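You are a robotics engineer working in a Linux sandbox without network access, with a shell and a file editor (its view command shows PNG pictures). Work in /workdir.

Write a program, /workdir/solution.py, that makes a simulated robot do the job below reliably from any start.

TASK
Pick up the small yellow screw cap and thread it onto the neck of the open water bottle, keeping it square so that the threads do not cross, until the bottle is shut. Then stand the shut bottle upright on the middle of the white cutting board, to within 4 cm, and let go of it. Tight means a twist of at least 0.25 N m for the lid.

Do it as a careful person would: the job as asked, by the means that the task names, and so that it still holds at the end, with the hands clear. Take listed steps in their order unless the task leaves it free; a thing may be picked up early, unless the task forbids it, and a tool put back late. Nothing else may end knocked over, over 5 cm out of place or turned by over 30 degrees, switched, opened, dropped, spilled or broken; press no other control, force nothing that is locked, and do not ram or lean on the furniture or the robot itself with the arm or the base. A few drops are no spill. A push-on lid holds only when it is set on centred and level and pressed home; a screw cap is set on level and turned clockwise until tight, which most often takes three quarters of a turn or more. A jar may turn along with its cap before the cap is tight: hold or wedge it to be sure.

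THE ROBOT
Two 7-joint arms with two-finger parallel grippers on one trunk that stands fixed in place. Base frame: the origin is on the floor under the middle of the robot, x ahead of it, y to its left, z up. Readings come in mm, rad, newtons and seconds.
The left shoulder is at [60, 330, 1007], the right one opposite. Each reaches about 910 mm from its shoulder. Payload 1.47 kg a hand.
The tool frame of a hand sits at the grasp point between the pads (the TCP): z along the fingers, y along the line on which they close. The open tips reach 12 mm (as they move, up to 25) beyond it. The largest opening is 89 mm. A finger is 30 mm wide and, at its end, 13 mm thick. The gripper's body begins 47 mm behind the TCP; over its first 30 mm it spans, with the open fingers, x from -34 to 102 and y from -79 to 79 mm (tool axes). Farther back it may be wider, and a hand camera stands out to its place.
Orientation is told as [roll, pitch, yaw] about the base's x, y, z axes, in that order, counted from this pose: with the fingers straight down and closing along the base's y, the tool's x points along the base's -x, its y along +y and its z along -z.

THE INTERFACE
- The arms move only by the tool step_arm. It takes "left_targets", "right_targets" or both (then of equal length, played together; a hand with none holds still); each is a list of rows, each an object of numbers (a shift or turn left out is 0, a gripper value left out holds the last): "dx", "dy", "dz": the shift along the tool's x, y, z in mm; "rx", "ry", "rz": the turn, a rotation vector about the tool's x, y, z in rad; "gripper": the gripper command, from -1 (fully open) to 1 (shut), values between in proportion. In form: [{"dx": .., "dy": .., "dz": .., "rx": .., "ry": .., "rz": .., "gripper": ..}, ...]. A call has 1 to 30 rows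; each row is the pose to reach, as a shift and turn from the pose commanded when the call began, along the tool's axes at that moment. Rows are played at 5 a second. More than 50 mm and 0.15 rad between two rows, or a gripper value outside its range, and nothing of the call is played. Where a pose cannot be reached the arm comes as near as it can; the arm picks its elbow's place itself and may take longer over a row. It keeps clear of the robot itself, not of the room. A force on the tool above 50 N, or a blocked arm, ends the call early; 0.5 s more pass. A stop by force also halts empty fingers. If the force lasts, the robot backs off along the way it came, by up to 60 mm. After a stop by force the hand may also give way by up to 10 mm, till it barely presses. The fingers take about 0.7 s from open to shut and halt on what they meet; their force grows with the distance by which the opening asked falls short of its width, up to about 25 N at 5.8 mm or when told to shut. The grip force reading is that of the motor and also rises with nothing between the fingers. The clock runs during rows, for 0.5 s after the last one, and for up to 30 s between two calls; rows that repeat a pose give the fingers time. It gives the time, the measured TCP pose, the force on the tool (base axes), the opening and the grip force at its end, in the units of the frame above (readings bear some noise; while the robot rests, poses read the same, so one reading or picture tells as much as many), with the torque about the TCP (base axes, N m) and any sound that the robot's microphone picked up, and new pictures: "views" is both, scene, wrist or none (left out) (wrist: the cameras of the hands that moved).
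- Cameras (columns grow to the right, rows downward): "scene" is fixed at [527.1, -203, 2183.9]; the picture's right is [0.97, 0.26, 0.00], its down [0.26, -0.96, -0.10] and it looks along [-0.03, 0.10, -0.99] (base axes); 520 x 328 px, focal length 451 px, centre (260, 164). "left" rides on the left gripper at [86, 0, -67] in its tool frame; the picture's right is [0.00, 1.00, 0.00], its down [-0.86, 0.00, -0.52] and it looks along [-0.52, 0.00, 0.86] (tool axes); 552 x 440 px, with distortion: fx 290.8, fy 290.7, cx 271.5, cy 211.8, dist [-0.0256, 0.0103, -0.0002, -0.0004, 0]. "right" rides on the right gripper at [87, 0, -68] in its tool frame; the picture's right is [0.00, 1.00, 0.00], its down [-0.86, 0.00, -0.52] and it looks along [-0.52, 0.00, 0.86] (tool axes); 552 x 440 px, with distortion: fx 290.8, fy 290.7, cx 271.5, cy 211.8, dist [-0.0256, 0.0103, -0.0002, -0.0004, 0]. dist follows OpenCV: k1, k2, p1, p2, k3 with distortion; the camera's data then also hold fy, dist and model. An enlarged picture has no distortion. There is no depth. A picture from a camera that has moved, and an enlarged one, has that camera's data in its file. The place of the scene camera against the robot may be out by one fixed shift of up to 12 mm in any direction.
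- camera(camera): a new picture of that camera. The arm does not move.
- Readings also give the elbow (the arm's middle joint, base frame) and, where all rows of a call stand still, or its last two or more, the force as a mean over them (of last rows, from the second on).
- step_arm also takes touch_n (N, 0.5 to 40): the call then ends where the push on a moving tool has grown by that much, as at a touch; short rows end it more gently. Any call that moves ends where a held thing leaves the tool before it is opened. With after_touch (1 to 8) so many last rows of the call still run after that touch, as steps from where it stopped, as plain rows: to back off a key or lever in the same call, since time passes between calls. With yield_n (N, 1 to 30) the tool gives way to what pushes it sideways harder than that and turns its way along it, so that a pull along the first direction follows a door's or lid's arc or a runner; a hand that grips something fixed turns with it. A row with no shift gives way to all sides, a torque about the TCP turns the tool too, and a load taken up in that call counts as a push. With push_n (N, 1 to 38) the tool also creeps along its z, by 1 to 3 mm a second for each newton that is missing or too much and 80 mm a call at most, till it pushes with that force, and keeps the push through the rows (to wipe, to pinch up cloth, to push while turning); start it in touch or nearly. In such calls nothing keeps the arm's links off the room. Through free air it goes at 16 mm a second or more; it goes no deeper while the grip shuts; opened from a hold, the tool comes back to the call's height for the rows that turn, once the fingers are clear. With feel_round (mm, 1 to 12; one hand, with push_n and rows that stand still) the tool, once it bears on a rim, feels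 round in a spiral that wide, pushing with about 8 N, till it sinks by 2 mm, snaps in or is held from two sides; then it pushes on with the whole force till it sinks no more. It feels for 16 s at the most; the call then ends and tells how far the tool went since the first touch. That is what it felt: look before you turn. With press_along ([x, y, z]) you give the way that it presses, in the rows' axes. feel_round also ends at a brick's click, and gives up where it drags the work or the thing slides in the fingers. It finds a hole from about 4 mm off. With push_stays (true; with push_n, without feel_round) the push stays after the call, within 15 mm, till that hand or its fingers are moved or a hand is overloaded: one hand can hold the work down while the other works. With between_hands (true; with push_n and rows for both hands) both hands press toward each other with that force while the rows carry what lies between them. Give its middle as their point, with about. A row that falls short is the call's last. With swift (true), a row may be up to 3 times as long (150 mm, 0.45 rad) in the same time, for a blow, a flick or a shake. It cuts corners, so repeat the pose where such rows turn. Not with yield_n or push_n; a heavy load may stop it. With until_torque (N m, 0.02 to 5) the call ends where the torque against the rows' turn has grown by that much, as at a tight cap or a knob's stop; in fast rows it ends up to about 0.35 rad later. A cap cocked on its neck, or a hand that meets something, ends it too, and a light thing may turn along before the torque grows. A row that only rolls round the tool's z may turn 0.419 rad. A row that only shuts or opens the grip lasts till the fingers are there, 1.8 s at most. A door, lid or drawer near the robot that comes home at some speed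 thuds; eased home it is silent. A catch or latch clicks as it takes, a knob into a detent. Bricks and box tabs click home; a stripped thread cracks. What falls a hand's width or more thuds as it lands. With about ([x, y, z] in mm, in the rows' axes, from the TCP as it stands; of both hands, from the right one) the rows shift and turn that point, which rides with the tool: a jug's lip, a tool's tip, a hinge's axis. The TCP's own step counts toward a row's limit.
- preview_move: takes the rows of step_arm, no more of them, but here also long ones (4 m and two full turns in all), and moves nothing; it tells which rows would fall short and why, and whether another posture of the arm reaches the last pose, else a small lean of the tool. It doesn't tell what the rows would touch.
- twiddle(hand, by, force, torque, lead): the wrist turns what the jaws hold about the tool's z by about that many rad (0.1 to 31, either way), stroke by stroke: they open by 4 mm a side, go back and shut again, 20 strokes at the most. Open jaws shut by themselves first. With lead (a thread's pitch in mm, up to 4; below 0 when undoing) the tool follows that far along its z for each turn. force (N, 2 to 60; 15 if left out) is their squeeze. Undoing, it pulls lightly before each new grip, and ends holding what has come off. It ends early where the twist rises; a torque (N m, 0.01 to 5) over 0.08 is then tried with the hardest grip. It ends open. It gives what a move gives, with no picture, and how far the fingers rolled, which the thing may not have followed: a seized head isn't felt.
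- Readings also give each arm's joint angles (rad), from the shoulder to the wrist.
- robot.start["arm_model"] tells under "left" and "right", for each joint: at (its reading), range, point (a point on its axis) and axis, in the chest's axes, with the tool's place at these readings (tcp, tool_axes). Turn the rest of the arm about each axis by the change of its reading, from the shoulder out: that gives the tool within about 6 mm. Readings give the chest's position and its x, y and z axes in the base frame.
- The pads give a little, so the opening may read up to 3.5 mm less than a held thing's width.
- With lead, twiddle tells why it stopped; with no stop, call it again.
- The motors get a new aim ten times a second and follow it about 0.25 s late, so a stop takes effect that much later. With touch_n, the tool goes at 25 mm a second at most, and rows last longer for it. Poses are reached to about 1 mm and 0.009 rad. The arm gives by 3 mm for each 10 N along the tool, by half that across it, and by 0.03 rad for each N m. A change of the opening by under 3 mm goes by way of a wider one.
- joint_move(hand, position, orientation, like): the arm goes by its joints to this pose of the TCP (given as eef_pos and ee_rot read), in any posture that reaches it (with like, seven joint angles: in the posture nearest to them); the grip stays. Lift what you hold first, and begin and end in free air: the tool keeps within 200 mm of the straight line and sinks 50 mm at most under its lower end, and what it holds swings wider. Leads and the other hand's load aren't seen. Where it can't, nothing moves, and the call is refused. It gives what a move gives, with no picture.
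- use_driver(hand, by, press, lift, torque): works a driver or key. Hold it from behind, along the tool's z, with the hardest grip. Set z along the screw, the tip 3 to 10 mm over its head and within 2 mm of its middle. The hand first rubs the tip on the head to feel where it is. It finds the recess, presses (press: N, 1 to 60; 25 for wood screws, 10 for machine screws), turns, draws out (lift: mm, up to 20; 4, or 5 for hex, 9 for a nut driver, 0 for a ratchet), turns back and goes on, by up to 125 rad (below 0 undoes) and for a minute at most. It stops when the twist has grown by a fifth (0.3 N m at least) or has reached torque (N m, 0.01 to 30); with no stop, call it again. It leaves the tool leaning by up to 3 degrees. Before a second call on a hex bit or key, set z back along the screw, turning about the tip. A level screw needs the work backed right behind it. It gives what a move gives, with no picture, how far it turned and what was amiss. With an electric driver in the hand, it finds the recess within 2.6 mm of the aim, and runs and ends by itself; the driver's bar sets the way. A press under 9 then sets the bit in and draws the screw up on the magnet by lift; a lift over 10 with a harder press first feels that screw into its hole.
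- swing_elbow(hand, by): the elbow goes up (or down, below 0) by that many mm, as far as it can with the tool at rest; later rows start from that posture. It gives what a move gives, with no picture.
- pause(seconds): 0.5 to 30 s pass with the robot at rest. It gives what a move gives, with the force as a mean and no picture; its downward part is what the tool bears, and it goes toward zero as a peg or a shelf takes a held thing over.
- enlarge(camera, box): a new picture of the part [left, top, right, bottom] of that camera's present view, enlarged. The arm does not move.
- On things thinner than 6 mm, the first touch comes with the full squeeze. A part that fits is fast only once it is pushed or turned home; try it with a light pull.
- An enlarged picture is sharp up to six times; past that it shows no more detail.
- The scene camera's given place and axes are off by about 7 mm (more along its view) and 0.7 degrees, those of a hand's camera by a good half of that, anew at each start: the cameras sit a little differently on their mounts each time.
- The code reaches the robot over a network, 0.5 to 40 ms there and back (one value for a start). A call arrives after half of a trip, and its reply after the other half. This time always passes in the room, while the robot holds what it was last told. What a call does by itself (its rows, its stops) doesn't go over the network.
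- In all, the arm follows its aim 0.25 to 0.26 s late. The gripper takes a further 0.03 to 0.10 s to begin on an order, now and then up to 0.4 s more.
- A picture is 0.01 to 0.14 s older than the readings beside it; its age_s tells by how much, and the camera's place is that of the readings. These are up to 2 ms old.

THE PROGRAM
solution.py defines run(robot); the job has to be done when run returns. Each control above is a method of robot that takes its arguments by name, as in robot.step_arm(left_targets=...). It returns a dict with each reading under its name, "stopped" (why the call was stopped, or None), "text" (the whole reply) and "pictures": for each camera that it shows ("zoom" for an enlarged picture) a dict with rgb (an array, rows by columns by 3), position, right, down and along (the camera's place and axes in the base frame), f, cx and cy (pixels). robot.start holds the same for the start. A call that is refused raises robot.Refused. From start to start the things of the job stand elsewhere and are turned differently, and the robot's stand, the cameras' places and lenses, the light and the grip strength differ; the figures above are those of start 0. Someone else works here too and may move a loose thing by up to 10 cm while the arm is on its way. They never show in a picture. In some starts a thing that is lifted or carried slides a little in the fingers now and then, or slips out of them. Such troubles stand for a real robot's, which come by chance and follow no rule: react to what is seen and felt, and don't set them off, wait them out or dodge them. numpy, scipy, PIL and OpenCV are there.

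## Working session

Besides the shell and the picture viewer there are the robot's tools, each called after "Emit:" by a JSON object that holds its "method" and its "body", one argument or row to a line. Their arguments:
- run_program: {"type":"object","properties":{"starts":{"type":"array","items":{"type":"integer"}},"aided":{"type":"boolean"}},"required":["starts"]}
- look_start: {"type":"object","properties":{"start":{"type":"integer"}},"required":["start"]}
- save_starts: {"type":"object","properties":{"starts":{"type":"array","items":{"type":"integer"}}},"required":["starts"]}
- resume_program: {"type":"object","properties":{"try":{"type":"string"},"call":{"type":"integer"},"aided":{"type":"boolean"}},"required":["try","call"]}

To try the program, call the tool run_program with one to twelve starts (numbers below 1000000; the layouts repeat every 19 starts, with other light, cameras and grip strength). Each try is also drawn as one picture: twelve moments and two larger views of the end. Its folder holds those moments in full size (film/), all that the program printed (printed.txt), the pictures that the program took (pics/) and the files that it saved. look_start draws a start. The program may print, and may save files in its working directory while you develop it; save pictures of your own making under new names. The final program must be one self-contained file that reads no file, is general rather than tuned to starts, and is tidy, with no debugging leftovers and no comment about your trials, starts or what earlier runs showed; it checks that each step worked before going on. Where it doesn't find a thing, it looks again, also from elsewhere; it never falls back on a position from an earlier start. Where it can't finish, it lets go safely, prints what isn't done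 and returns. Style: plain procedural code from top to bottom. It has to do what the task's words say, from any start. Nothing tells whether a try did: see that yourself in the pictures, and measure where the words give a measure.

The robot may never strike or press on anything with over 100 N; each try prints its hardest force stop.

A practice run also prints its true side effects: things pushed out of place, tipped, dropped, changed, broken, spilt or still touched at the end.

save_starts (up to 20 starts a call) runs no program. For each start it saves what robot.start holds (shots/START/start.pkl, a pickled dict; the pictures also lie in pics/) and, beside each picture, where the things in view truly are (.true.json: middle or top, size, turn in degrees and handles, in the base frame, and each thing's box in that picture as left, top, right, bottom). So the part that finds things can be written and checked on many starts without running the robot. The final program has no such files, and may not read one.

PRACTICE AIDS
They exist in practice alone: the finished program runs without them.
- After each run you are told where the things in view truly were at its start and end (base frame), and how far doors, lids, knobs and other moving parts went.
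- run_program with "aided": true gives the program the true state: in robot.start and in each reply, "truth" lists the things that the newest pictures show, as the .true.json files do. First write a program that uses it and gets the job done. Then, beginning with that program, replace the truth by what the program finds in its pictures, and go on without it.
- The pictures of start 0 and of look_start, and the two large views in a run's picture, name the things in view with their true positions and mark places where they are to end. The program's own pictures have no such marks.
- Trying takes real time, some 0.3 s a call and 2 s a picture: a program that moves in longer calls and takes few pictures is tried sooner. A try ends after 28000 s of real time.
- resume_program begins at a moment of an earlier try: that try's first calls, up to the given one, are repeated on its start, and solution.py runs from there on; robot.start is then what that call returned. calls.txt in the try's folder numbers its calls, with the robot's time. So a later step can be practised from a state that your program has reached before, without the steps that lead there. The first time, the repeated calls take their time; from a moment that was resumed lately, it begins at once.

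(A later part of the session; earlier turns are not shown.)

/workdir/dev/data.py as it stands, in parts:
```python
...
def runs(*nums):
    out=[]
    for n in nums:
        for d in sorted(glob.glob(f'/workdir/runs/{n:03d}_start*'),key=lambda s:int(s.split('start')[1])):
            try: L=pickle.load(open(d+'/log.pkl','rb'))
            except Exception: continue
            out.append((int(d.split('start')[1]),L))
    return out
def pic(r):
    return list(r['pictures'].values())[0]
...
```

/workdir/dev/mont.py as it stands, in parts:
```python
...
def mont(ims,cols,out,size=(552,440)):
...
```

View /workdir/pics/m.png

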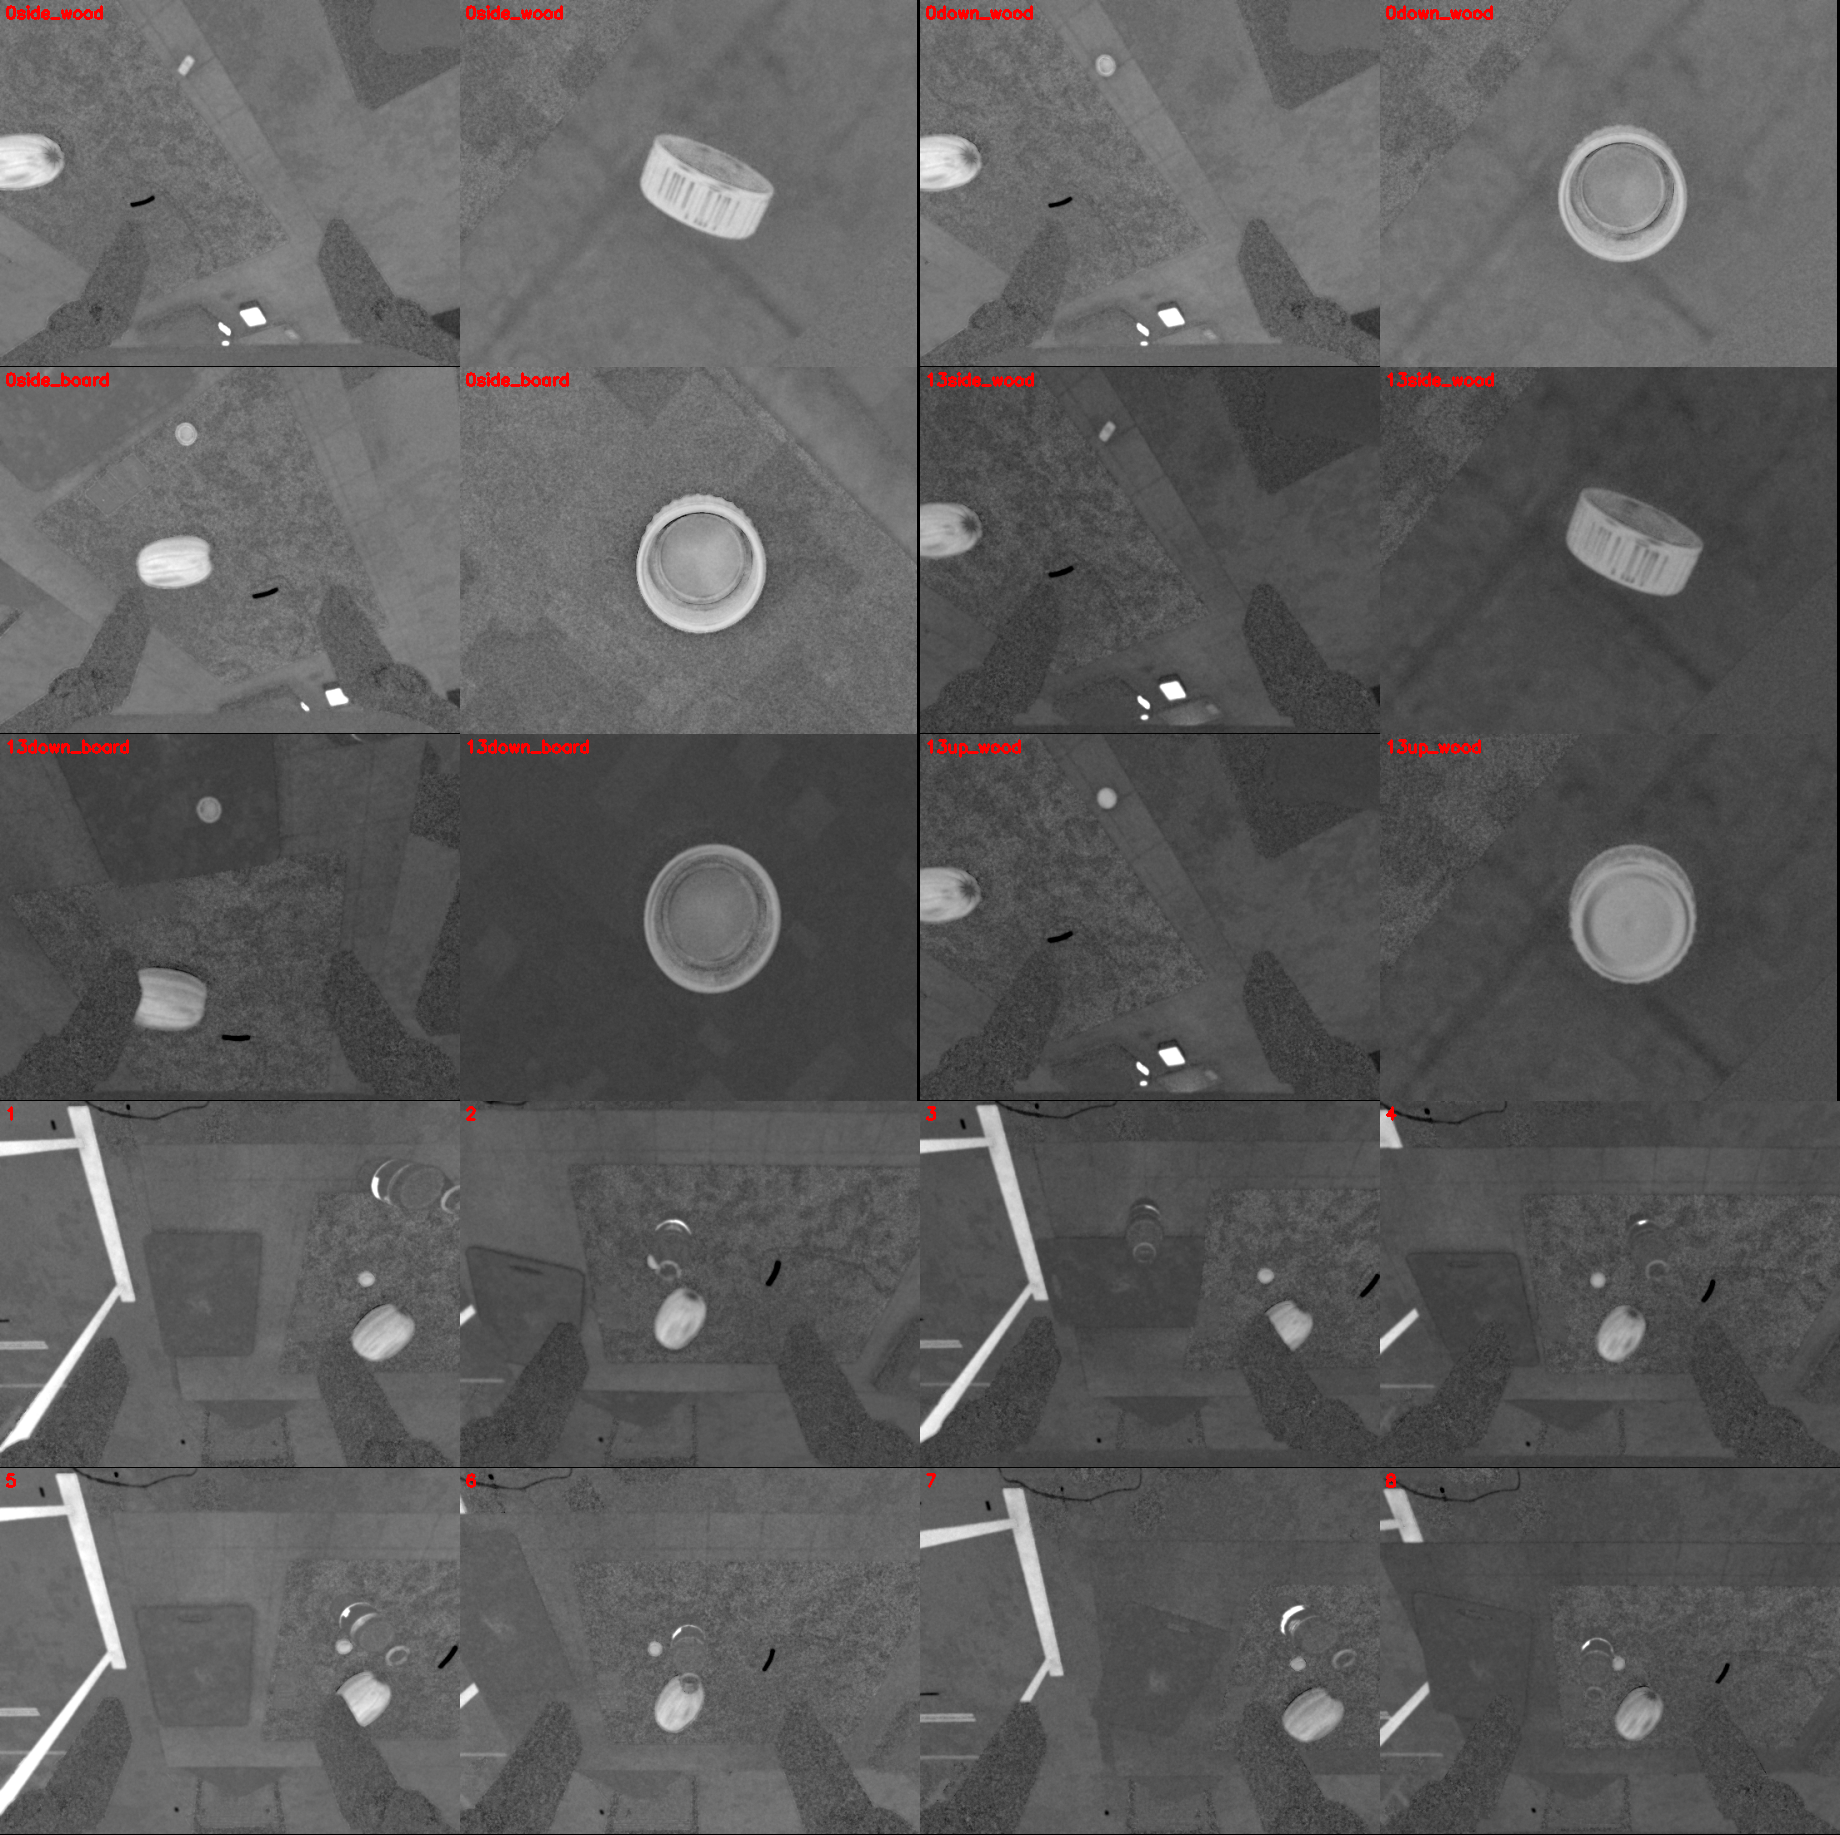

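```bash
cd /workdir; ls; ls dev; cat dev/mv.py; cat dev/vis.py
```

```text
dev
pics
runs
shots
solution.py
start0
a1.py
a2.py
data.py
dbg.py
e1.py
e2.py
e3.py
e4.py
e5.py
e6.py
e7.py
e8.py
kin.py
lib.py
mont.py
mounts.pkl
mv.py
t1.py
t2.py
t3.py
t4.py
t5.py
t6.py
t7.py
t8.py
util.py
vis.py
import numpy as np
import cv2
from scipy.spatial.transform import Rotation as Rot
UP = np.array([0.0, 0.0, 1.0])
FINGERS_DOWN = np.diag([-1.0, 1.0, -1.0])
now = {}
aim = {}
def turned(axis, angle):
    return Rot.from_euler(axis, angle).as_matrix()
def from_above(yaw, pitch=0.0):
    return turned('z', yaw) @ FINGERS_DOWN @ turned('y', pitch)
def from_side(x):
    yaw = np.radians(np.interp(x, [550, 740, 850], [90, 65, 45]))
    along = np.array([np.cos(yaw), np.sin(yaw), 0.0])
    return np.column_stack([UP, np.cross(along, UP), along])
def pose(hand):
    return np.array(now[hand + '_eef_pos'], float), Rot.from_euler('xyz', now[hand + '_ee_rot']).as_matrix() @ FINGERS_DOWN
def play(robot, hand, poses, width=None, **options):
    start, axes = aim[hand]
    rows = []
    for place, turn in poses:
        numbers = np.r_[axes.T @ (place - start), Rot.from_matrix(axes.T @ turn).as_rotvec()]
        rows.append(dict(zip(('dx', 'dy', 'dz', 'rx', 'ry', 'rz'), map(float, numbers))))
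        if width is not None:
            rows[-1]['gripper'] = float(np.clip(1 - 2 * width / 89.0, -1, 1))
    now.update(robot.step_arm(**{hand + '_targets': rows}, **options))
    (place, turn), (at, axes) = poses[-1], pose(hand)
    slant = Rot.from_matrix(turn.T @ axes).as_rotvec()
    arrived = not now['stopped'] and np.linalg.norm(at - place) < 4 and np.linalg.norm(slant) < 0.04
    share = 0.3 if arrived else 1.0
    aim[hand] = place + share * (at - place), turn @ Rot.from_rotvec(share * slant).as_matrix()
    return arrived
def move(robot, hand, place, turn=None, step=30.0, **options):
    start, axes = aim[hand]
    shift = np.asarray(place, float) - start
    swing = Rot.from_matrix(axes.T @ (axes if turn is None else turn)).as_rotvec()
    count = int(max(np.linalg.norm(shift) / step, np.linalg.norm(swing) / 0.12)) + 1
    poses = [(start + share * shift, axes @ Rot.from_rotvec(share * swing).as_matrix()) for share in np.arange(1, count + 1) / count]
    poses.append(poses[-1])
    parts = np.array_split(np.arange(len(poses)), len(poses) // 25 + 1)
    return all(play(robot, hand, [poses[i] for i in part], **options) for part in parts)
def left_yaw():
    x = aim['left'][1][:, 1]
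    rough = now['left_joint angles'][6] + 2.7
    return rough + (np.arctan2(-x[0], x[1]) - rough + np.pi) % (2 * np.pi) - np.pi
def wind(robot, yaw):
    while abs(yaw - left_yaw()) > 0.05:
        place, axes = aim['left']
        angle = np.clip(yaw - left_yaw(), -2.8, 2.8)
        count = int(abs(angle) / 0.3) + 1
        if not play(robot, 'left', [(place, turned('z', angle * min(i + 1, count) / count) @ axes) for i in range(count + 1)]):
            break
def set_fingers(robot, hand, width):
    play(robot, hand, [aim[hand]] * 4, width=width)
    return now[hand + '_gripper_width']
import numpy as np
import cv2
from scipy.optimize import least_squares
from scipy.spatial.transform import Rotation as Rot
UP = np.array([0.0, 0.0, 1.0])
TABLE = 741.0
BOTTLE_HEIGHT = 213.0
RING_BAND = (15.2, -14.0)
RING_OUTER = [(15.66, -16.0), (15.83, -13.1)]
RING_INNER = [(14.58, -12.2)]
CAP_PROFILE = [(15.82, -6.42), (15.27, 4.3), (14.4, 6.05)]
def view_of(picture, mount):
    rgb = picture['rgb'].astype(np.float32)
    yellow = (rgb[..., 0] + rgb[..., 1]) / 2 - rgb[..., 2]
    return dict(rgb=rgb, yellow=yellow, chroma=2 * yellow / (rgb.sum(-1) + 30), mount=mount,
                eye=np.array(picture['position'], float),
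                axes=np.column_stack([picture['right'], picture['down'], picture['along']]),
                f=np.array([picture['f'], picture.get('fy', picture['f'])]), middle=np.array([picture['cx'], picture['cy']]),
                dist=picture.get('dist', (0, 0)))
def project(view, points, mount=None):
    mount = view['mount'] if mount is None else mount
    local = (points - view['eye']) @ view['axes'] - mount[:3]
    local = local + np.cross(local, mount[3:])
    flat = local[..., :2] / np.maximum(local[..., 2:], 1.0)
    r2 = np.minimum((flat ** 2).sum(-1, keepdims=True), 2.0)
    return view['middle'] + view['f'] * flat * (1 + view['dist'][0] * r2 + view['dist'][1] * r2 ** 2)
def sample(image, pixels):
    pixels = np.clip(pixels, -1e4, 1e4).astype(np.float32)
    return cv2.remap(image, pixels, None, cv2.INTER_LINEAR, borderValue=(np.nan,) * 4)
def grid(low, high, step, z):
    x, y = np.meshgrid(np.arange(low[0], high[0], step), np.arange(low[1], high[1], step), indexing='ij')
    return np.dstack([x, y, np.full(x.shape, z)])
def ring_score(view, mouths):
    toward = view['eye'] - mouths
    bearing = np.arctan2(toward[..., 1], toward[..., 0])
    slant = np.hypot(toward[..., 0], toward[..., 1]) / np.abs(toward[..., 2])
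    chroma = cv2.GaussianBlur(view['chroma'], (0, 0), max(0.3, 0.4 * view['f'][0] / np.linalg.norm(toward, axis=-1).mean()))
    total = 0
    angles = np.linspace(-1.5, 1.5, 15)
    for angle in angles:
        out = np.dstack([np.cos(bearing + angle), np.sin(bearing + angle), 0 * bearing])
        band = mouths + RING_BAND[0] * out + RING_BAND[1] * UP
        gap = out * (2.4 + 2.2 * slant * np.cos(angle))[..., None]
        inner, middle, outer = (sample(chroma, project(view, band + side * gap)) for side in (-1, 0, 1))
        total = total + np.clip(np.minimum(middle - outer, 2 * (middle - inner)), -0.1, 0.25)
    return total / len(angles)
def revolve(profile, count=180):
    angles = np.linspace(0, 2 * np.pi, count, endpoint=False)
    return np.array([(r * np.cos(a), r * np.sin(a), z) for r, z in profile for a in angles])
def find_edges(view, model, place, reach, turn=np.eye(3)):
    """Pairs points of a model's outline with the nearest sharp end of yellow in the picture."""
    found = []
    blurred = cv2.GaussianBlur(view['yellow'], (0, 0), 1.0)
    scale = view['f'][0] / np.linalg.norm(place - view['eye'])
    steps = np.linspace(-reach, reach, 41) * scale
    top, foot = project(view, np.array([place, place - 10 * UP + 0.01 * (view['eye'] - place) * [1, 1, 0]]))
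    for profile, half_angle, count, sign in model:
        points = revolve(profile)
        pixels = project(view, place + points @ turn.T)
        angles = np.arctan2(*(foot - top)[::-1]) + np.linspace(-half_angle, half_angle, count)
        normals = np.column_stack([np.cos(angles), np.sin(angles)])
        picks = (pixels @ normals.T).argmax(0)
        lines = pixels[picks, None] + steps[:, None] * normals[:, None]
        fall = np.nan_to_num(sign * (sample(blurred, lines - normals[:, None]) - sample(blurred, lines + normals[:, None])))
        peak = np.abs(np.arange(41) - fall.argmax(1)[:, None]) < 5
        weights = np.clip(fall - 0.7 * fall.max(1, keepdims=True), 0, None) * peak + 1e-9
        edge = (pixels[picks] * normals).sum(1) + (weights * steps).sum(1) / weights.sum(1)
        edge[fall.max(1) < 3] += 100 * scale
        found.append(np.column_stack([points[picks], normals / scale, edge / scale]))
    return np.vstack(found)
def misfit(view, edges, place, turn=np.eye(3), mount=None):
    return (project(view, place + edges[:, :3] @ turn.T, mount) * edges[:, 3:5]).sum(1) - edges[:, 5]
def robust_fit(gaps, start, spread, scale=0.15):
    def cost(x):
        return np.r_[np.sqrt(np.log1p((gaps(start + x * spread) / scale) ** 2)) * np.sign(gaps(start + x * spread)), x]
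    return start + spread * least_squares(cost, np.zeros(len(start))).x
RING = [(RING_OUTER, 1.8, 41, 1), (RING_INNER, 1.3, 25, -1)]
CAP = [(CAP_PROFILE, 3.09, 60, 1)]
def fit_outline(view, model, place, height_spread):
    start, spread = place, np.array([20.0, 20.0, height_spread])
    for reach in (2.0, 1.2, 0.7):
        edges = find_edges(view, model, place, reach)
        place = robust_fit(lambda p: misfit(view, edges, p), place, spread, reach / 4)
    return place, np.mean(np.abs(misfit(view, edges, place)) < 0.25), edges
def best_outline(view, model, places, turn=np.eye(3)):
    middle = places.mean(0)
    edges = find_edges(view, model, middle, 1.0, turn)
    pixels = project(view, places[:, None] + edges[:, :3] @ turn.T)
    step = 0.8 * edges[:, 3:5] / (edges[:, 3:5] ** 2).sum(1, keepdims=True)
    fall = np.nan_to_num(sample(view['yellow'], pixels - step) - sample(view['yellow'], pixels + step))
    return places[np.clip(fall, -10, 40).mean(1).argmax()]
def fit_held(view, place, axes):
    x, z = np.meshgrid(np.arange(-12, 12, 0.7), np.arange(6, 30, 0.7))
    places = place + np.column_stack([x.ravel(), 0 * x.ravel(), z.ravel()]) @ axes.T
    start = axes.T @ (best_outline(view, CAP, places) - place)
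    level = axes @ np.diag([-1., 1, -1])
    def pose(x): return place + axes @ x[:3], level @ Rot.from_rotvec([0, x[3], 0]).as_matrix()
    x = np.r_[start, 0]
    for reach in (2.5, 1.5, 1.0, 0.7):
        edges = find_edges(view, CAP, pose(x)[0], reach, pose(x)[1])
        x = robust_fit(lambda x: misfit(view, edges, *pose(x)), x, np.array([10, 2, 10, 0.1]), reach / 4)
    return x, np.mean(np.abs(misfit(view, edges, *pose(x))) < 0.25), edges, pose(x)
```

```bash
cd /workdir; cat dev/dbg.py dev/a1.py dev/a2.py
```

```text
import pickle, warnings
warnings.simplefilter('ignore')
np.set_printoptions(precision=1, suppress=True, linewidth=200)
LOG = []
_f = open('dbg.txt', 'w')
_print = print
def print(*a): _print(*a, file=_f, flush=True)
TR = {}
def log(tag, r):
    LOG.append((tag, dict(r, readings={k: v for k, v in now.items() if k not in ('pictures', 'text', 'truth', 'arm_model')})))
    for t in r.get('truth', []):
        if t['name'] in ('lid', 'water bottle', 'board', 'part-peeled melon', 'tool rest'):
            c = np.array(t.get('centre', t.get('top')), float)
            old = TR.get(t['name'])
            if old is None or np.linalg.norm(old[0] - c) > 3: print('  [%s t%.1f] %s' % (tag, now['t'], t['name']), c, 'tilt', t.get('tilt'), 'from', None if old is None else old[0])
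            TR[t['name']] = (c, t)
    return r
def snap(robot, cam, tag): return log(tag, robot.camera(camera=cam))
def zoom_at(robot, hand, P, rad, tag):
    p, R = pose(hand)
    d = R.T @ (np.array(P) - p) - [86.5, 0, -68]
    z = d @ [-0.517, 0, 0.856]; u = 271.5 + 290.8 * d[1] / z; v = 211.8 + 290.8 * (d @ [-0.856, 0, -0.517]) / z
    s = max(rad * 290.8 / z, 40)
    return log(tag, robot.enlarge(camera=hand, box=[int(max(0, u - s)), int(max(0, v - s)), int(min(552, u + s)), int(min(440, v + s))]))
def st(tag, h='left'):
    print(tag, 't', now['t'], now[h + '_eef_pos'], now[h + '_ee_rot'], 'F', now[h + '_ft_force'], 'T', now[h + '_torque'], 'w', now[h + '_gripper_width'], 'q', np.array(now[h + '_joint angles']), 'el', np.array(now[h + '_elbow']), (now['stopped'] or '')[:120], [l[:150] for l in now['text'].split('\n') if 'sound' in l or 'reach' in l])
def B(): return TR['water bottle'][0][:2]
def run(robot):
    try: job(robot)
    except Exception:
        import traceback; _print(traceback.format_exc()[-400:])
    finally: pickle.dump(LOG, open('log.pkl', 'wb'))
import pickle, warnings
warnings.simplefilter('ignore')
np.set_printoptions(precision=1, suppress=True, linewidth=200)
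LOG = []
_f = open('dbg.txt', 'w')
_print = print
def print(*a): _print(*a, file=_f, flush=True)
TR = {}
def log(tag, r):
    LOG.append((tag, dict(r, readings={k: v for k, v in now.items() if k not in ('pictures', 'text', 'truth', 'arm_model')})))
    for t in r.get('truth', []):
        if t['name'] in ('lid', 'water bottle', 'board', 'part-peeled melon', 'tool rest'):
            c = np.array(t.get('centre', t.get('top')), float)
            old = TR.get(t['name'])
            if old is None or np.linalg.norm(old[0] - c) > 3: print('  [%s t%.1f] %s' % (tag, now['t'], t['name']), c, 'tilt', t.get('tilt'), 'from', None if old is None else old[0])
            TR[t['name']] = (c, t)
    return r
def snap(robot, cam, tag): return log(tag, robot.camera(camera=cam))
def zoom_at(robot, hand, P, rad, tag):
    p, R = pose(hand)
    d = R.T @ (np.array(P) - p) - [86.5, 0, -68]
    z = d @ [-0.517, 0, 0.856]; u = 271.5 + 290.8 * d[1] / z; v = 211.8 + 290.8 * (d @ [-0.856, 0, -0.517]) / z
    s = max(rad * 290.8 / z, 40)
    return log(tag, robot.enlarge(camera=hand, box=[int(max(0, u - s)), int(max(0, v - s)), int(min(552, u + s)), int(min(440, v + s))]))
def st(tag, h='left'):
    print(tag, 't', now['t'], now[h + '_eef_pos'], now[h + '_ee_rot'], 'F', now[h + '_ft_force'], 'T', now[h + '_torque'], 'w', now[h + '_gripper_width'], 'q', np.array(now[h + '_joint angles']), 'el', np.array(now[h + '_elbow']), (now['stopped'] or '')[:120], [l[:150] for l in now['text'].split('\n') if 'sound' in l or 'reach' in l])
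def B(): return TR['water bottle'][0][:2]
def run(robot):
    try: job(robot)
    except Exception:
        import traceback; _print(traceback.format_exc()[-400:])
    finally: pickle.dump(LOG, open('log.pkl', 'wb'))
def job(robot):
    now.update(robot.start); log('start', robot.start)
    for h in ('left', 'right'): aim[h] = pose(h)
    move(robot, 'right', [380, -190, 1180], from_above(0))
    move(robot, 'left', [380, 170, 1180], from_above(0))
    snap(robot, 'left', 'survL'); snap(robot, 'right', 'survR'); snap(robot, 'scene', 'survS')
    zoom_at(robot, 'left' if B()[1] > 0 else 'right', np.r_[B(), 942], 45, 'zsurv')
    R = from_side(B()[0])
    now.update(robot.joint_move(hand='right', position=[480, -380, 1100], orientation=list(Rot.from_matrix(from_side(480) @ FINGERS_DOWN).as_euler('xyz')), like=[0.3, 0.6, -0.4, 2.0, 1.8, 1.6, -2.7]))
    aim['right'] = pose('right'); st('ready', 'right')
    move(robot, 'left', np.r_[B(), 1100], from_above(0.4))
    snap(robot, 'left', 'high'); zoom_at(robot, 'left', np.r_[B(), 942], 35, 'zring0')
    for k, yaw in enumerate((4.6, 2.5, 0.4)):
        wind(robot, yaw); move(robot, 'left', np.r_[B(), 1005], from_above(yaw)); st('ring')
        zoom_at(robot, 'left', np.r_[B(), 942], 28, 'zring%d' % (k + 1))
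    R = from_side(B()[0])
    move(robot, 'right', np.r_[B(), 1100] - 190 * R[:, 2], R)
    for off in (190, 110, 55):
        move(robot, 'right', np.r_[B(), 835] - off * R[:, 2], R); st('near', 'right')
        snap(robot, 'left', 'watch%d' % off)
    move(robot, 'right', np.r_[B(), 835], R, step=12)
    set_fingers(robot, 'right', 0); st('hold', 'right')
    zoom_at(robot, 'left', np.r_[B(), 942], 28, 'zring4')
    if 'lid' not in TR:
        move(robot, 'left', [560, 150, 1060], from_above(0.4)); snap(robot, 'left', 'search')
    C = TR['lid'][0]
    if np.linalg.norm(C[:2] - B()) < 160:
        spot = C[:2] + [-140, -90]
        move(robot, 'right', np.r_[B(), 843], step=4); st('lifted', 'right')
        move(robot, 'right', np.r_[spot, 843], from_side(spot[0]), step=12); st('shifted', 'right')
        move(robot, 'right', np.r_[spot, 825], step=2, touch_n=3); st('set', 'right')
        move(robot, 'left', np.r_[spot, 1005]); zoom_at(robot, 'left', np.r_[spot, 942], 28, 'zring5')
    for z in (1005, 850, 795):
        if z == 1005: move(robot, 'left', np.r_[C[:2], z], from_above(0.4), width=50)
        else: move(robot, 'left', np.r_[C[:2], z], from_above(0.4), touch_n=8)
        st('cap')
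        snap(robot, 'left', 'cap%d' % z); C = TR['lid'][0]
        zoom_at(robot, 'left', C, 28, 'zcap%d' % z)
    move(robot, 'left', np.r_[C[:2], 780]); move(robot, 'left', np.r_[C[:2], 768.5], step=4)
    set_fingers(robot, 'left', 0); st('grip')
    zoom_at(robot, 'left', C, 28, 'zgrip')
    ok = move(robot, 'left', np.r_[C[:2], 1005]) and move(robot, 'left', np.r_[B(), 1005]); st('carried')
    if ok: wind(robot, 2.6)
    if now['left_gripper_width'] < 20 or not ok:
        _print('DROPPED'); print(now['text'])
        now.update(robot.pause(seconds=2))
        move(robot, 'left', np.r_[aim['left'][0][:2], 1060], width=89)
        snap(robot, 'left', 'lost'); snap(robot, 'scene', 'lostS'); print(TR['lid'][1])
        C = TR['lid'][0]
        move(robot, 'left', np.r_[C[:2], 1010]); zoom_at(robot, 'left', C, 28, 'zlost')
        return
    move(robot, 'left', np.r_[B(), 995], from_above(2.6))
    zoom_at(robot, 'left', np.r_[B(), 963], 36, 'zover'); snap(robot, 'left', 'over')
    p, R = pose('left'); held = R.T @ (TR['lid'][0] - p); print('held', held, TR['lid'][1]['tilt'])
    off = TR['lid'][0][:2] - p[:2]
    if np.linalg.norm(off) < 1.2: off = off * 0
    move(robot, 'left', np.r_[B() - off, 985]); st('above')
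    move(robot, 'left', np.r_[B() - off, 960], step=1.5, touch_n=3); st('seat')
    zoom_at(robot, 'left', np.r_[B(), 952], 32, 'zseat'); print(TR['lid'][1])
    set_fingers(robot, 'left', 46)
    move(robot, 'left', np.r_[B(), 975]); zoom_at(robot, 'left', np.r_[B(), 952], 32, 'zloose'); print(TR['lid'][1])
    now.update(robot.twiddle(hand='left', by=12, force=20, torque=0.45, lead=3)); aim['left'] = pose('left'); st('twiddle'); print(now['text'].split('\n')[-3:])
    set_fingers(robot, 'left', 70)
    zoom_at(robot, 'left', np.r_[B(), 950], 32, 'zdone'); print(TR['lid'][1])
    move(robot, 'left', np.r_[B(), 1100], width=89); wind(robot, 5.0)
    snap(robot, 'left', 'board1'); snap(robot, 'scene', 'board1S')
    move(robot, 'left', [450, 170, 1180]); snap(robot, 'left', 'board2')
    G = TR['board'][0][:2]
    p = aim['right'][0]
    ok = move(robot, 'right', p + [0, 0, 22], step=6); st('lift', 'right')
    ok = ok and move(robot, 'right', [min(p[0], G[0]), G[1], p[2] + 22], step=15); st('across', 'right')
    ok = ok and move(robot, 'right', [G[0], G[1], p[2] + 22], from_side(G[0]), step=15); st('out', 'right')
    snap(robot, 'scene', 'board3S'); snap(robot, 'right', 'board3R')
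    move(robot, 'right', aim['right'][0] - [0, 0, 30], step=2, touch_n=3); st('down', 'right')
    set_fingers(robot, 'right', 89)
    p, R = aim['right']
    move(robot, 'right', p - 110 * R[:, 2], step=15); st('back', 'right')
    snap(robot, 'right', 'endR')
    move(robot, 'right', p - 110 * R[:, 2] + [0, 0, 120]); snap(robot, 'right', 'endR2'); snap(robot, 'scene', 'endS')
    print(TR['water bottle'][1])

def lid(robot):
    snap(robot, 'left', 'tr'); return TR['lid'][0].copy()
def pick(robot, C, yaw, pitch, g):
    R = from_above(yaw, pitch); P = C - R @ [g[0], 0, g[1]]
    move(robot, 'left', np.r_[aim['left'][0][:2], 1000], from_above(left_yaw())); wind(robot, yaw)
    move(robot, 'left', np.r_[P[:2], 1000], R, width=50); move(robot, 'left', P + [0, 0, 15], R)
    move(robot, 'left', P, R, step=3, touch_n=3); st('at')
    set_fingers(robot, 'left', 0); st('grip')
    move(robot, 'left', P + [0, 0, 90], R)
def put(robot, S, yaw, pitch, g, high=880):
    R = from_above(yaw, pitch); P = S - R @ [g[0], 0, g[1]]
    move(robot, 'left', np.r_[aim['left'][0][:2], high], from_above(left_yaw())); wind(robot, yaw)
    move(robot, 'left', np.r_[P[:2], high], from_above(yaw)); move(robot, 'left', np.r_[P[:2], high], R); st('lean')
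    move(robot, 'left', P + [0, 0, 12], R); move(robot, 'left', P - [0, 0, 6], R, step=1.5, touch_n=2); st('put')
    set_fingers(robot, 'left', 46)
    move(robot, 'left', P + [0, 0, 100], R, step=15); move(robot, 'left', P + [0, 0, 200], from_above(yaw))
def looks(robot, name):
    C = lid(robot); print(name, TR['lid'][1])
    move(robot, 'left', np.r_[C[:2] + [-40, 70], 1130], from_above(1.0), width=89); snap(robot, 'left', name + '_full')
    zoom_at(robot, 'left', C, 40, name + '_far')
    for k, yaw in enumerate((0.5, 2.3, 4.1)):
        wind(robot, yaw); move(robot, 'left', np.r_[C[:2], 1005], from_above(yaw))
        zoom_at(robot, 'left', C, 32, name + '_z%d' % k)
    return C
def job(robot):
    now.update(robot.start); log('start', robot.start)
    for h in ('left', 'right'): aim[h] = pose(h)
    move(robot, 'right', [380, -450, 1180], from_above(0))
    move(robot, 'left', np.r_[B(), 1100], from_above(0.4))
    zoom_at(robot, 'left', np.r_[B(), 942], 35, 'zring0')
    for k, yaw in enumerate((4.6, 2.5, 0.4)):
        wind(robot, yaw); move(robot, 'left', np.r_[B(), 1005], from_above(yaw))
        zoom_at(robot, 'left', np.r_[B(), 942], 28, 'zring%d' % (k + 1))
    move(robot, 'left', [560, 150, 1060], from_above(0.4))
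    C = lid(robot); C0 = C.copy()
    mat = np.r_[C0[:2] + [-110, 80], 742]; wood = np.r_[C0[:2] + [-240, 100], 740]; board = np.r_[TR['board'][0][:2] + [-20, 60], TR['board'][0][2]]
    p1, p2 = np.radians(-25), np.radians(65)
    for state in ('side', 'down', 'side2', 'up'):
        flat = state in ('down', 'up')
        C[2] = (748.5 if not flat else 758) + (0 if state == 'side' else 0)
        g = (3, 25) if not flat else (-11, 21.3)
        h = 6.5 if flat else 16
        pick(robot, C, 1.9 if state != 'side' else 1.2, p1, g); put(robot, mat + [0, 0, h], 1.9, p2, g)
        C = looks(robot, state + '_mat')
        if state == 'side2': continue
        gv = (0, 20 if flat else 14)
        for name, S in (('wood', wood), ('board', board), ('mat', mat)):
            pick(robot, C, 1.9, 0, gv); put(robot, S + [0, 0, h], 1.9, 0, gv, 1000)
            C = looks(robot, state + '_' + name) if name != 'mat' else lid(robot)
            C[2] = S[2] + h
```

```bash
cd /workdir; cat dev/t4.py dev/t5.py dev/data.py dev/t8.py dev/util.py dev/mont.py
```

```text
from data import *
from vis import *
import pickle, time
np.set_printoptions(precision=2,suppress=True,linewidth=200)
def coarse(v,b):
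    G=grid(b[:2]-25,b[:2]+25,0.7,b[2]); S=np.nan_to_num(ring_score(v,G),nan=-1); return G.reshape(-1,3)[S.argmax()],S.max()
def calib(D,tags=('zring0','zring1','zring2','zring3'),show=True):
    b=true(D['zring0'],'water bottle')+[0,0,106.5]; g=np.r_[b[:2],954]
    mount=np.zeros(6); VE=[]; q=[]
    for t in tags:
        v=view_of(pic(D[t]),mount); m,sc=coarse(v,g); m,share,E=fit_outline(v,RING,m,8); VE.append((v,E)); q.append(share)
    x=np.r_[mount,m]; x[8]=954
    for sc in (3,0.7,0.15):
        x0=np.r_[np.zeros(6),x[6:8],954]; spread=np.array([2,2,4,.003,.003,.003,50,50,.3])
        f=lambda x:np.concatenate([misfit(v,E,x[6:],mount=x[:6]) for v,E in VE])
        x=least_squares(lambda x:np.r_[np.sign(f(x))*np.sqrt(np.log1p((f(x)/sc)**2))*sc/0.15*0.5,(x-x0)/spread],x,x_scale=spread).x
    mount[:]=x[:6]
    return mount,x[6:],b,q,[np.median(misfit(v,E,x[6:])) for v,E in VE],[np.median(np.abs(misfit(v,E,x[6:]))) for v,E in VE]
if __name__=='__main__':
  old=pickle.load(open('mounts.pkl','rb'))
  for s,L in runs(15,16):
    D=dict(L); t=time.time(); mount,m,b,q,med,mad=calib(D)
    print(s,mount[:3],np.degrees(mount[3:]),m-b,np.array(q),np.array(mad),'old',old[s][:3],round(time.time()-t,1))
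from t4 import *
def tool(r,h='left'):
    d=r['readings']; return np.array(d[h+'_eef_pos']),Rot.from_euler('xyz',d[h+'_ee_rot']).as_matrix()@np.diag([-1.,1,-1])
def draw(v,edges,place,turn=np.eye(3),im=None):
    im=v['rgb'].astype(np.uint8).copy() if im is None else im
    uv=project(v,place+edges[:,:3]@turn.T); n=edges[:,3:5]; e=uv-n/(n**2).sum(1,keepdims=True)*np.clip(misfit(v,edges,place,turn),-3,3)[:,None]
    for a,b in zip(uv,e):
        cv2.circle(im,tuple(np.round(a*16).astype(int)),24,(0,0,255),-1,cv2.LINE_AA,4); cv2.circle(im,tuple(np.round(b*16).astype(int)),18,(255,0,0),-1,cv2.LINE_AA,4)
    return im
if __name__=='__main__':
  ims=[]
  for s,L in runs(15,16):
    D=dict(L); mount,m,*_=calib(D)
    out=f'{s:2d}'
    for t in ('zring4','zring5'):
        if t in D:
            v=view_of(pic(D[t]),mount); b=true(D[t],'water bottle')+[0,0,106.5]; m2,sc=coarse(v,np.r_[b[:2],m[2]]); m,q,E=fit_outline(v,RING,m2,1.0)
    out+=f' neck{m-b}'
    for t in ('zgrip','zover','zseat','zloose','zdone'):
        if t not in D: continue
        v=view_of(pic(D[t]),mount); p,Rt=tool(D[t]); x,q,E,(c,T)=fit_held(v,p,Rt); im=draw(v,E,c,T)
        if t=='zgrip': out+=f' grip{x[:3]} {np.degrees(x[3]):.1f} q{q:.2f}'
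        elif t=='zover':
            m2,sc=coarse(v,m); m3,q3,E3=fit_outline(v,RING,m2,1.0); im=draw(v,E3,m3,im=im)
            out+=f' over{x[:3]} {np.degrees(x[3]):.1f} q{q:.2f} ring{m3-m} {q3:.2f}\n'
        else: out+=f'   {t}{c-m} {np.degrees(x[3]):.1f} q{q:.2f}'
        if s in (0,2,12,15): ims.append((f'{s}{t}',im))
    print(out)
  mont(ims,5,'/workdir/pics/m.png',(400,320))
import pickle, glob, numpy as np, cv2
from mont import mont
def runs(*nums):
    out=[]
    for n in nums:
        for d in sorted(glob.glob(f'/workdir/runs/{n:03d}_start*'),key=lambda s:int(s.split('start')[1])):
            try: L=pickle.load(open(d+'/log.pkl','rb'))
            except Exception: continue
            out.append((int(d.split('start')[1]),L))
    return out
def pic(r):
    return list(r['pictures'].values())[0]
def true(r,name):
    t=[t for t in r.get('truth',[]) if t['name']==name]
    return np.array(t[0].get('centre',t[0].get('top')),float) if t else None
def sheet(R,tags,cols,size=(276,220),out='/workdir/pics/m.png'):
    mont([(f'{s}:{t}',pic(dict(L)[t])['rgb']) for s,L in R for t in tags if t in dict(L)],cols,out,size)
from t5 import *
from scipy import ndimage
def tint(v):
    r,g,b=np.moveaxis(v['rgb'],-1,0); return (g-0.55*r-0.44*b)/(r+40)
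R17=dict(runs(17))
ims=[]
for s,names in ((0,['side_wood','down_wood','side_board']),(13,['side_wood','down_board','up_wood'])):
    D=dict(R17[s])
    for n in names:
        for t in ('full','z1'):
            v=view_of(pic(D[n+'_'+t]),np.zeros(6)); a=np.clip(tint(v)*900+70,0,255).astype(np.uint8); ims.append((f'{s}{n}',np.dstack([a]*3)))
for s,L in runs(15)[1:3]+runs(16)[:6]:
    v=view_of(pic(dict(L)['survR' if s%2 else 'survL']),np.zeros(6)); a=np.clip(tint(v)*900+70,0,255).astype(np.uint8); ims.append((s,np.dstack([a]*3)))
mont(ims,4,'/workdir/pics/m.png',(460,367))
import pickle, json, numpy as np, cv2
def load(s): return pickle.load(open(f'/workdir/shots/{s}/start.pkl','rb'))
def truth(s):
    L={}
    for c in ['left','right','scene']:
        for th in json.load(open(f'/workdir/shots/{s}/pics/000_{c}.true.json'))['things']:
            L[th['name']]=th
    return L
def project(pic,P):
    d=np.asarray(P,float)-np.asarray(pic['position'])
    z=d@np.asarray(pic['along']); z=np.where(z>1,z,np.nan)
    x=d@np.asarray(pic['right'])/z; y=d@np.asarray(pic['down'])/z
    k=pic.get('dist')
    if k is not None:
        r2=x*x+y*y; g=1+k[0]*r2+k[1]*r2*r2+k[4]*r2**3
        x,y=x*g+2*k[2]*x*y+k[3]*(r2+2*x*x), y*g+k[2]*(r2+2*y*y)+2*k[3]*x*y
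    return np.stack([pic['cx']+pic['f']*x,pic['cy']+pic.get('fy',pic['f'])*y],-1)
def ortho(pic,z,xr=(200,1050),yr=(-600,600),s=2.5):
    X,Y=np.meshgrid(np.arange(xr[1],xr[0],-s),np.arange(yr[1],yr[0],-s),indexing='ij')
    uv=np.nan_to_num(project(pic,np.stack([X,Y,X*0+z],-1)),nan=-10).astype(np.float32)
    return cv2.remap(pic['rgb'],uv[...,0],uv[...,1],cv2.INTER_LINEAR)
CAP={0:(650,100),1:(600,150),2:(550,100),3:(600,100),4:(600,150),5:(600,100),6:(600,100),7:(650,200),8:(650,200),9:(600,150),10:(600,150),11:(650,150),12:(600,150),13:(600,100),14:(650,200),15:(550,100),16:(600,150),17:(600,150),18:(600,150)}
import sys,pickle,numpy as np,cv2
def mont(ims,cols,out,size=(552,440)):
    L=[]
    for tag,im in ims:
        h,w=im.shape[:2]; s=min(size[0]/w,size[1]/h)
        a=cv2.resize(np.ascontiguousarray(im[:,:,::-1]),(int(w*s),int(h*s)),interpolation=cv2.INTER_AREA if s<1 else cv2.INTER_CUBIC)
        c=np.zeros((size[1],size[0],3),np.uint8); c[:a.shape[0],:a.shape[1]]=a
        cv2.putText(c,str(tag),(5,18),0,0.55,(0,0,255),2); L.append(c)
    while len(L)%cols: L.append(L[0]*0)
    cv2.imwrite(out,np.vstack([np.hstack(L[i:i+cols]) for i in range(0,len(L),cols)]))
if __name__=='__main__':
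    import glob
    LOG=pickle.load(open(glob.glob(f'/workdir/runs/{sys.argv[1]}_*')[0]+'/log.pkl','rb'))
    want=sys.argv[3:]
    ims=[(tag+':'+c,p['rgb']) for tag,r in LOG for c,p in r.get('pictures',{}).items() if not want or (tag in want and c!='scene') or tag+':'+c in want]
    mont(ims,int(sys.argv[2]),'/workdir/pics/m.png')
```

```bash
cd /workdir/dev; python -c "
from data import *
R=runs(15,16)
ims=[]
for s,L in R[:6]:
    D=dict(L)
    for t in ('survS','survL','survR'):
        ims.append((f'{s}{t}',pic(D[t])['rgb']))
mont(ims,3,'/workdir/pics/m.png',(552,400))
"; cat ../shots/0/pics/000_scene.true.json | head -c 2500
```

```text
{"time_s": 0.0, "things": [{"name": "water bottle", "centre": [432.0, -178.0, 846.0], "size": [64.0, 64.0, 213.0], "yaw": 11.0, "tilt": 0, "foot_top_z": [740.0, 953.0], "box": [215, 182, 238, 204]}, {"name": "board", "top": [741.0, -221.0, 751.0], "size": [350.0, 234.0], "yaw": -5.0}, {"name": "lid", "centre": [650.0, 100.0, 748.0], "size": [32.0, 32.0, 13.0], "yaw": -180.0, "tilt": 0, "foot_top_z": [742.0, 755.0], "box": [310, 124, 320, 133]}]}
```

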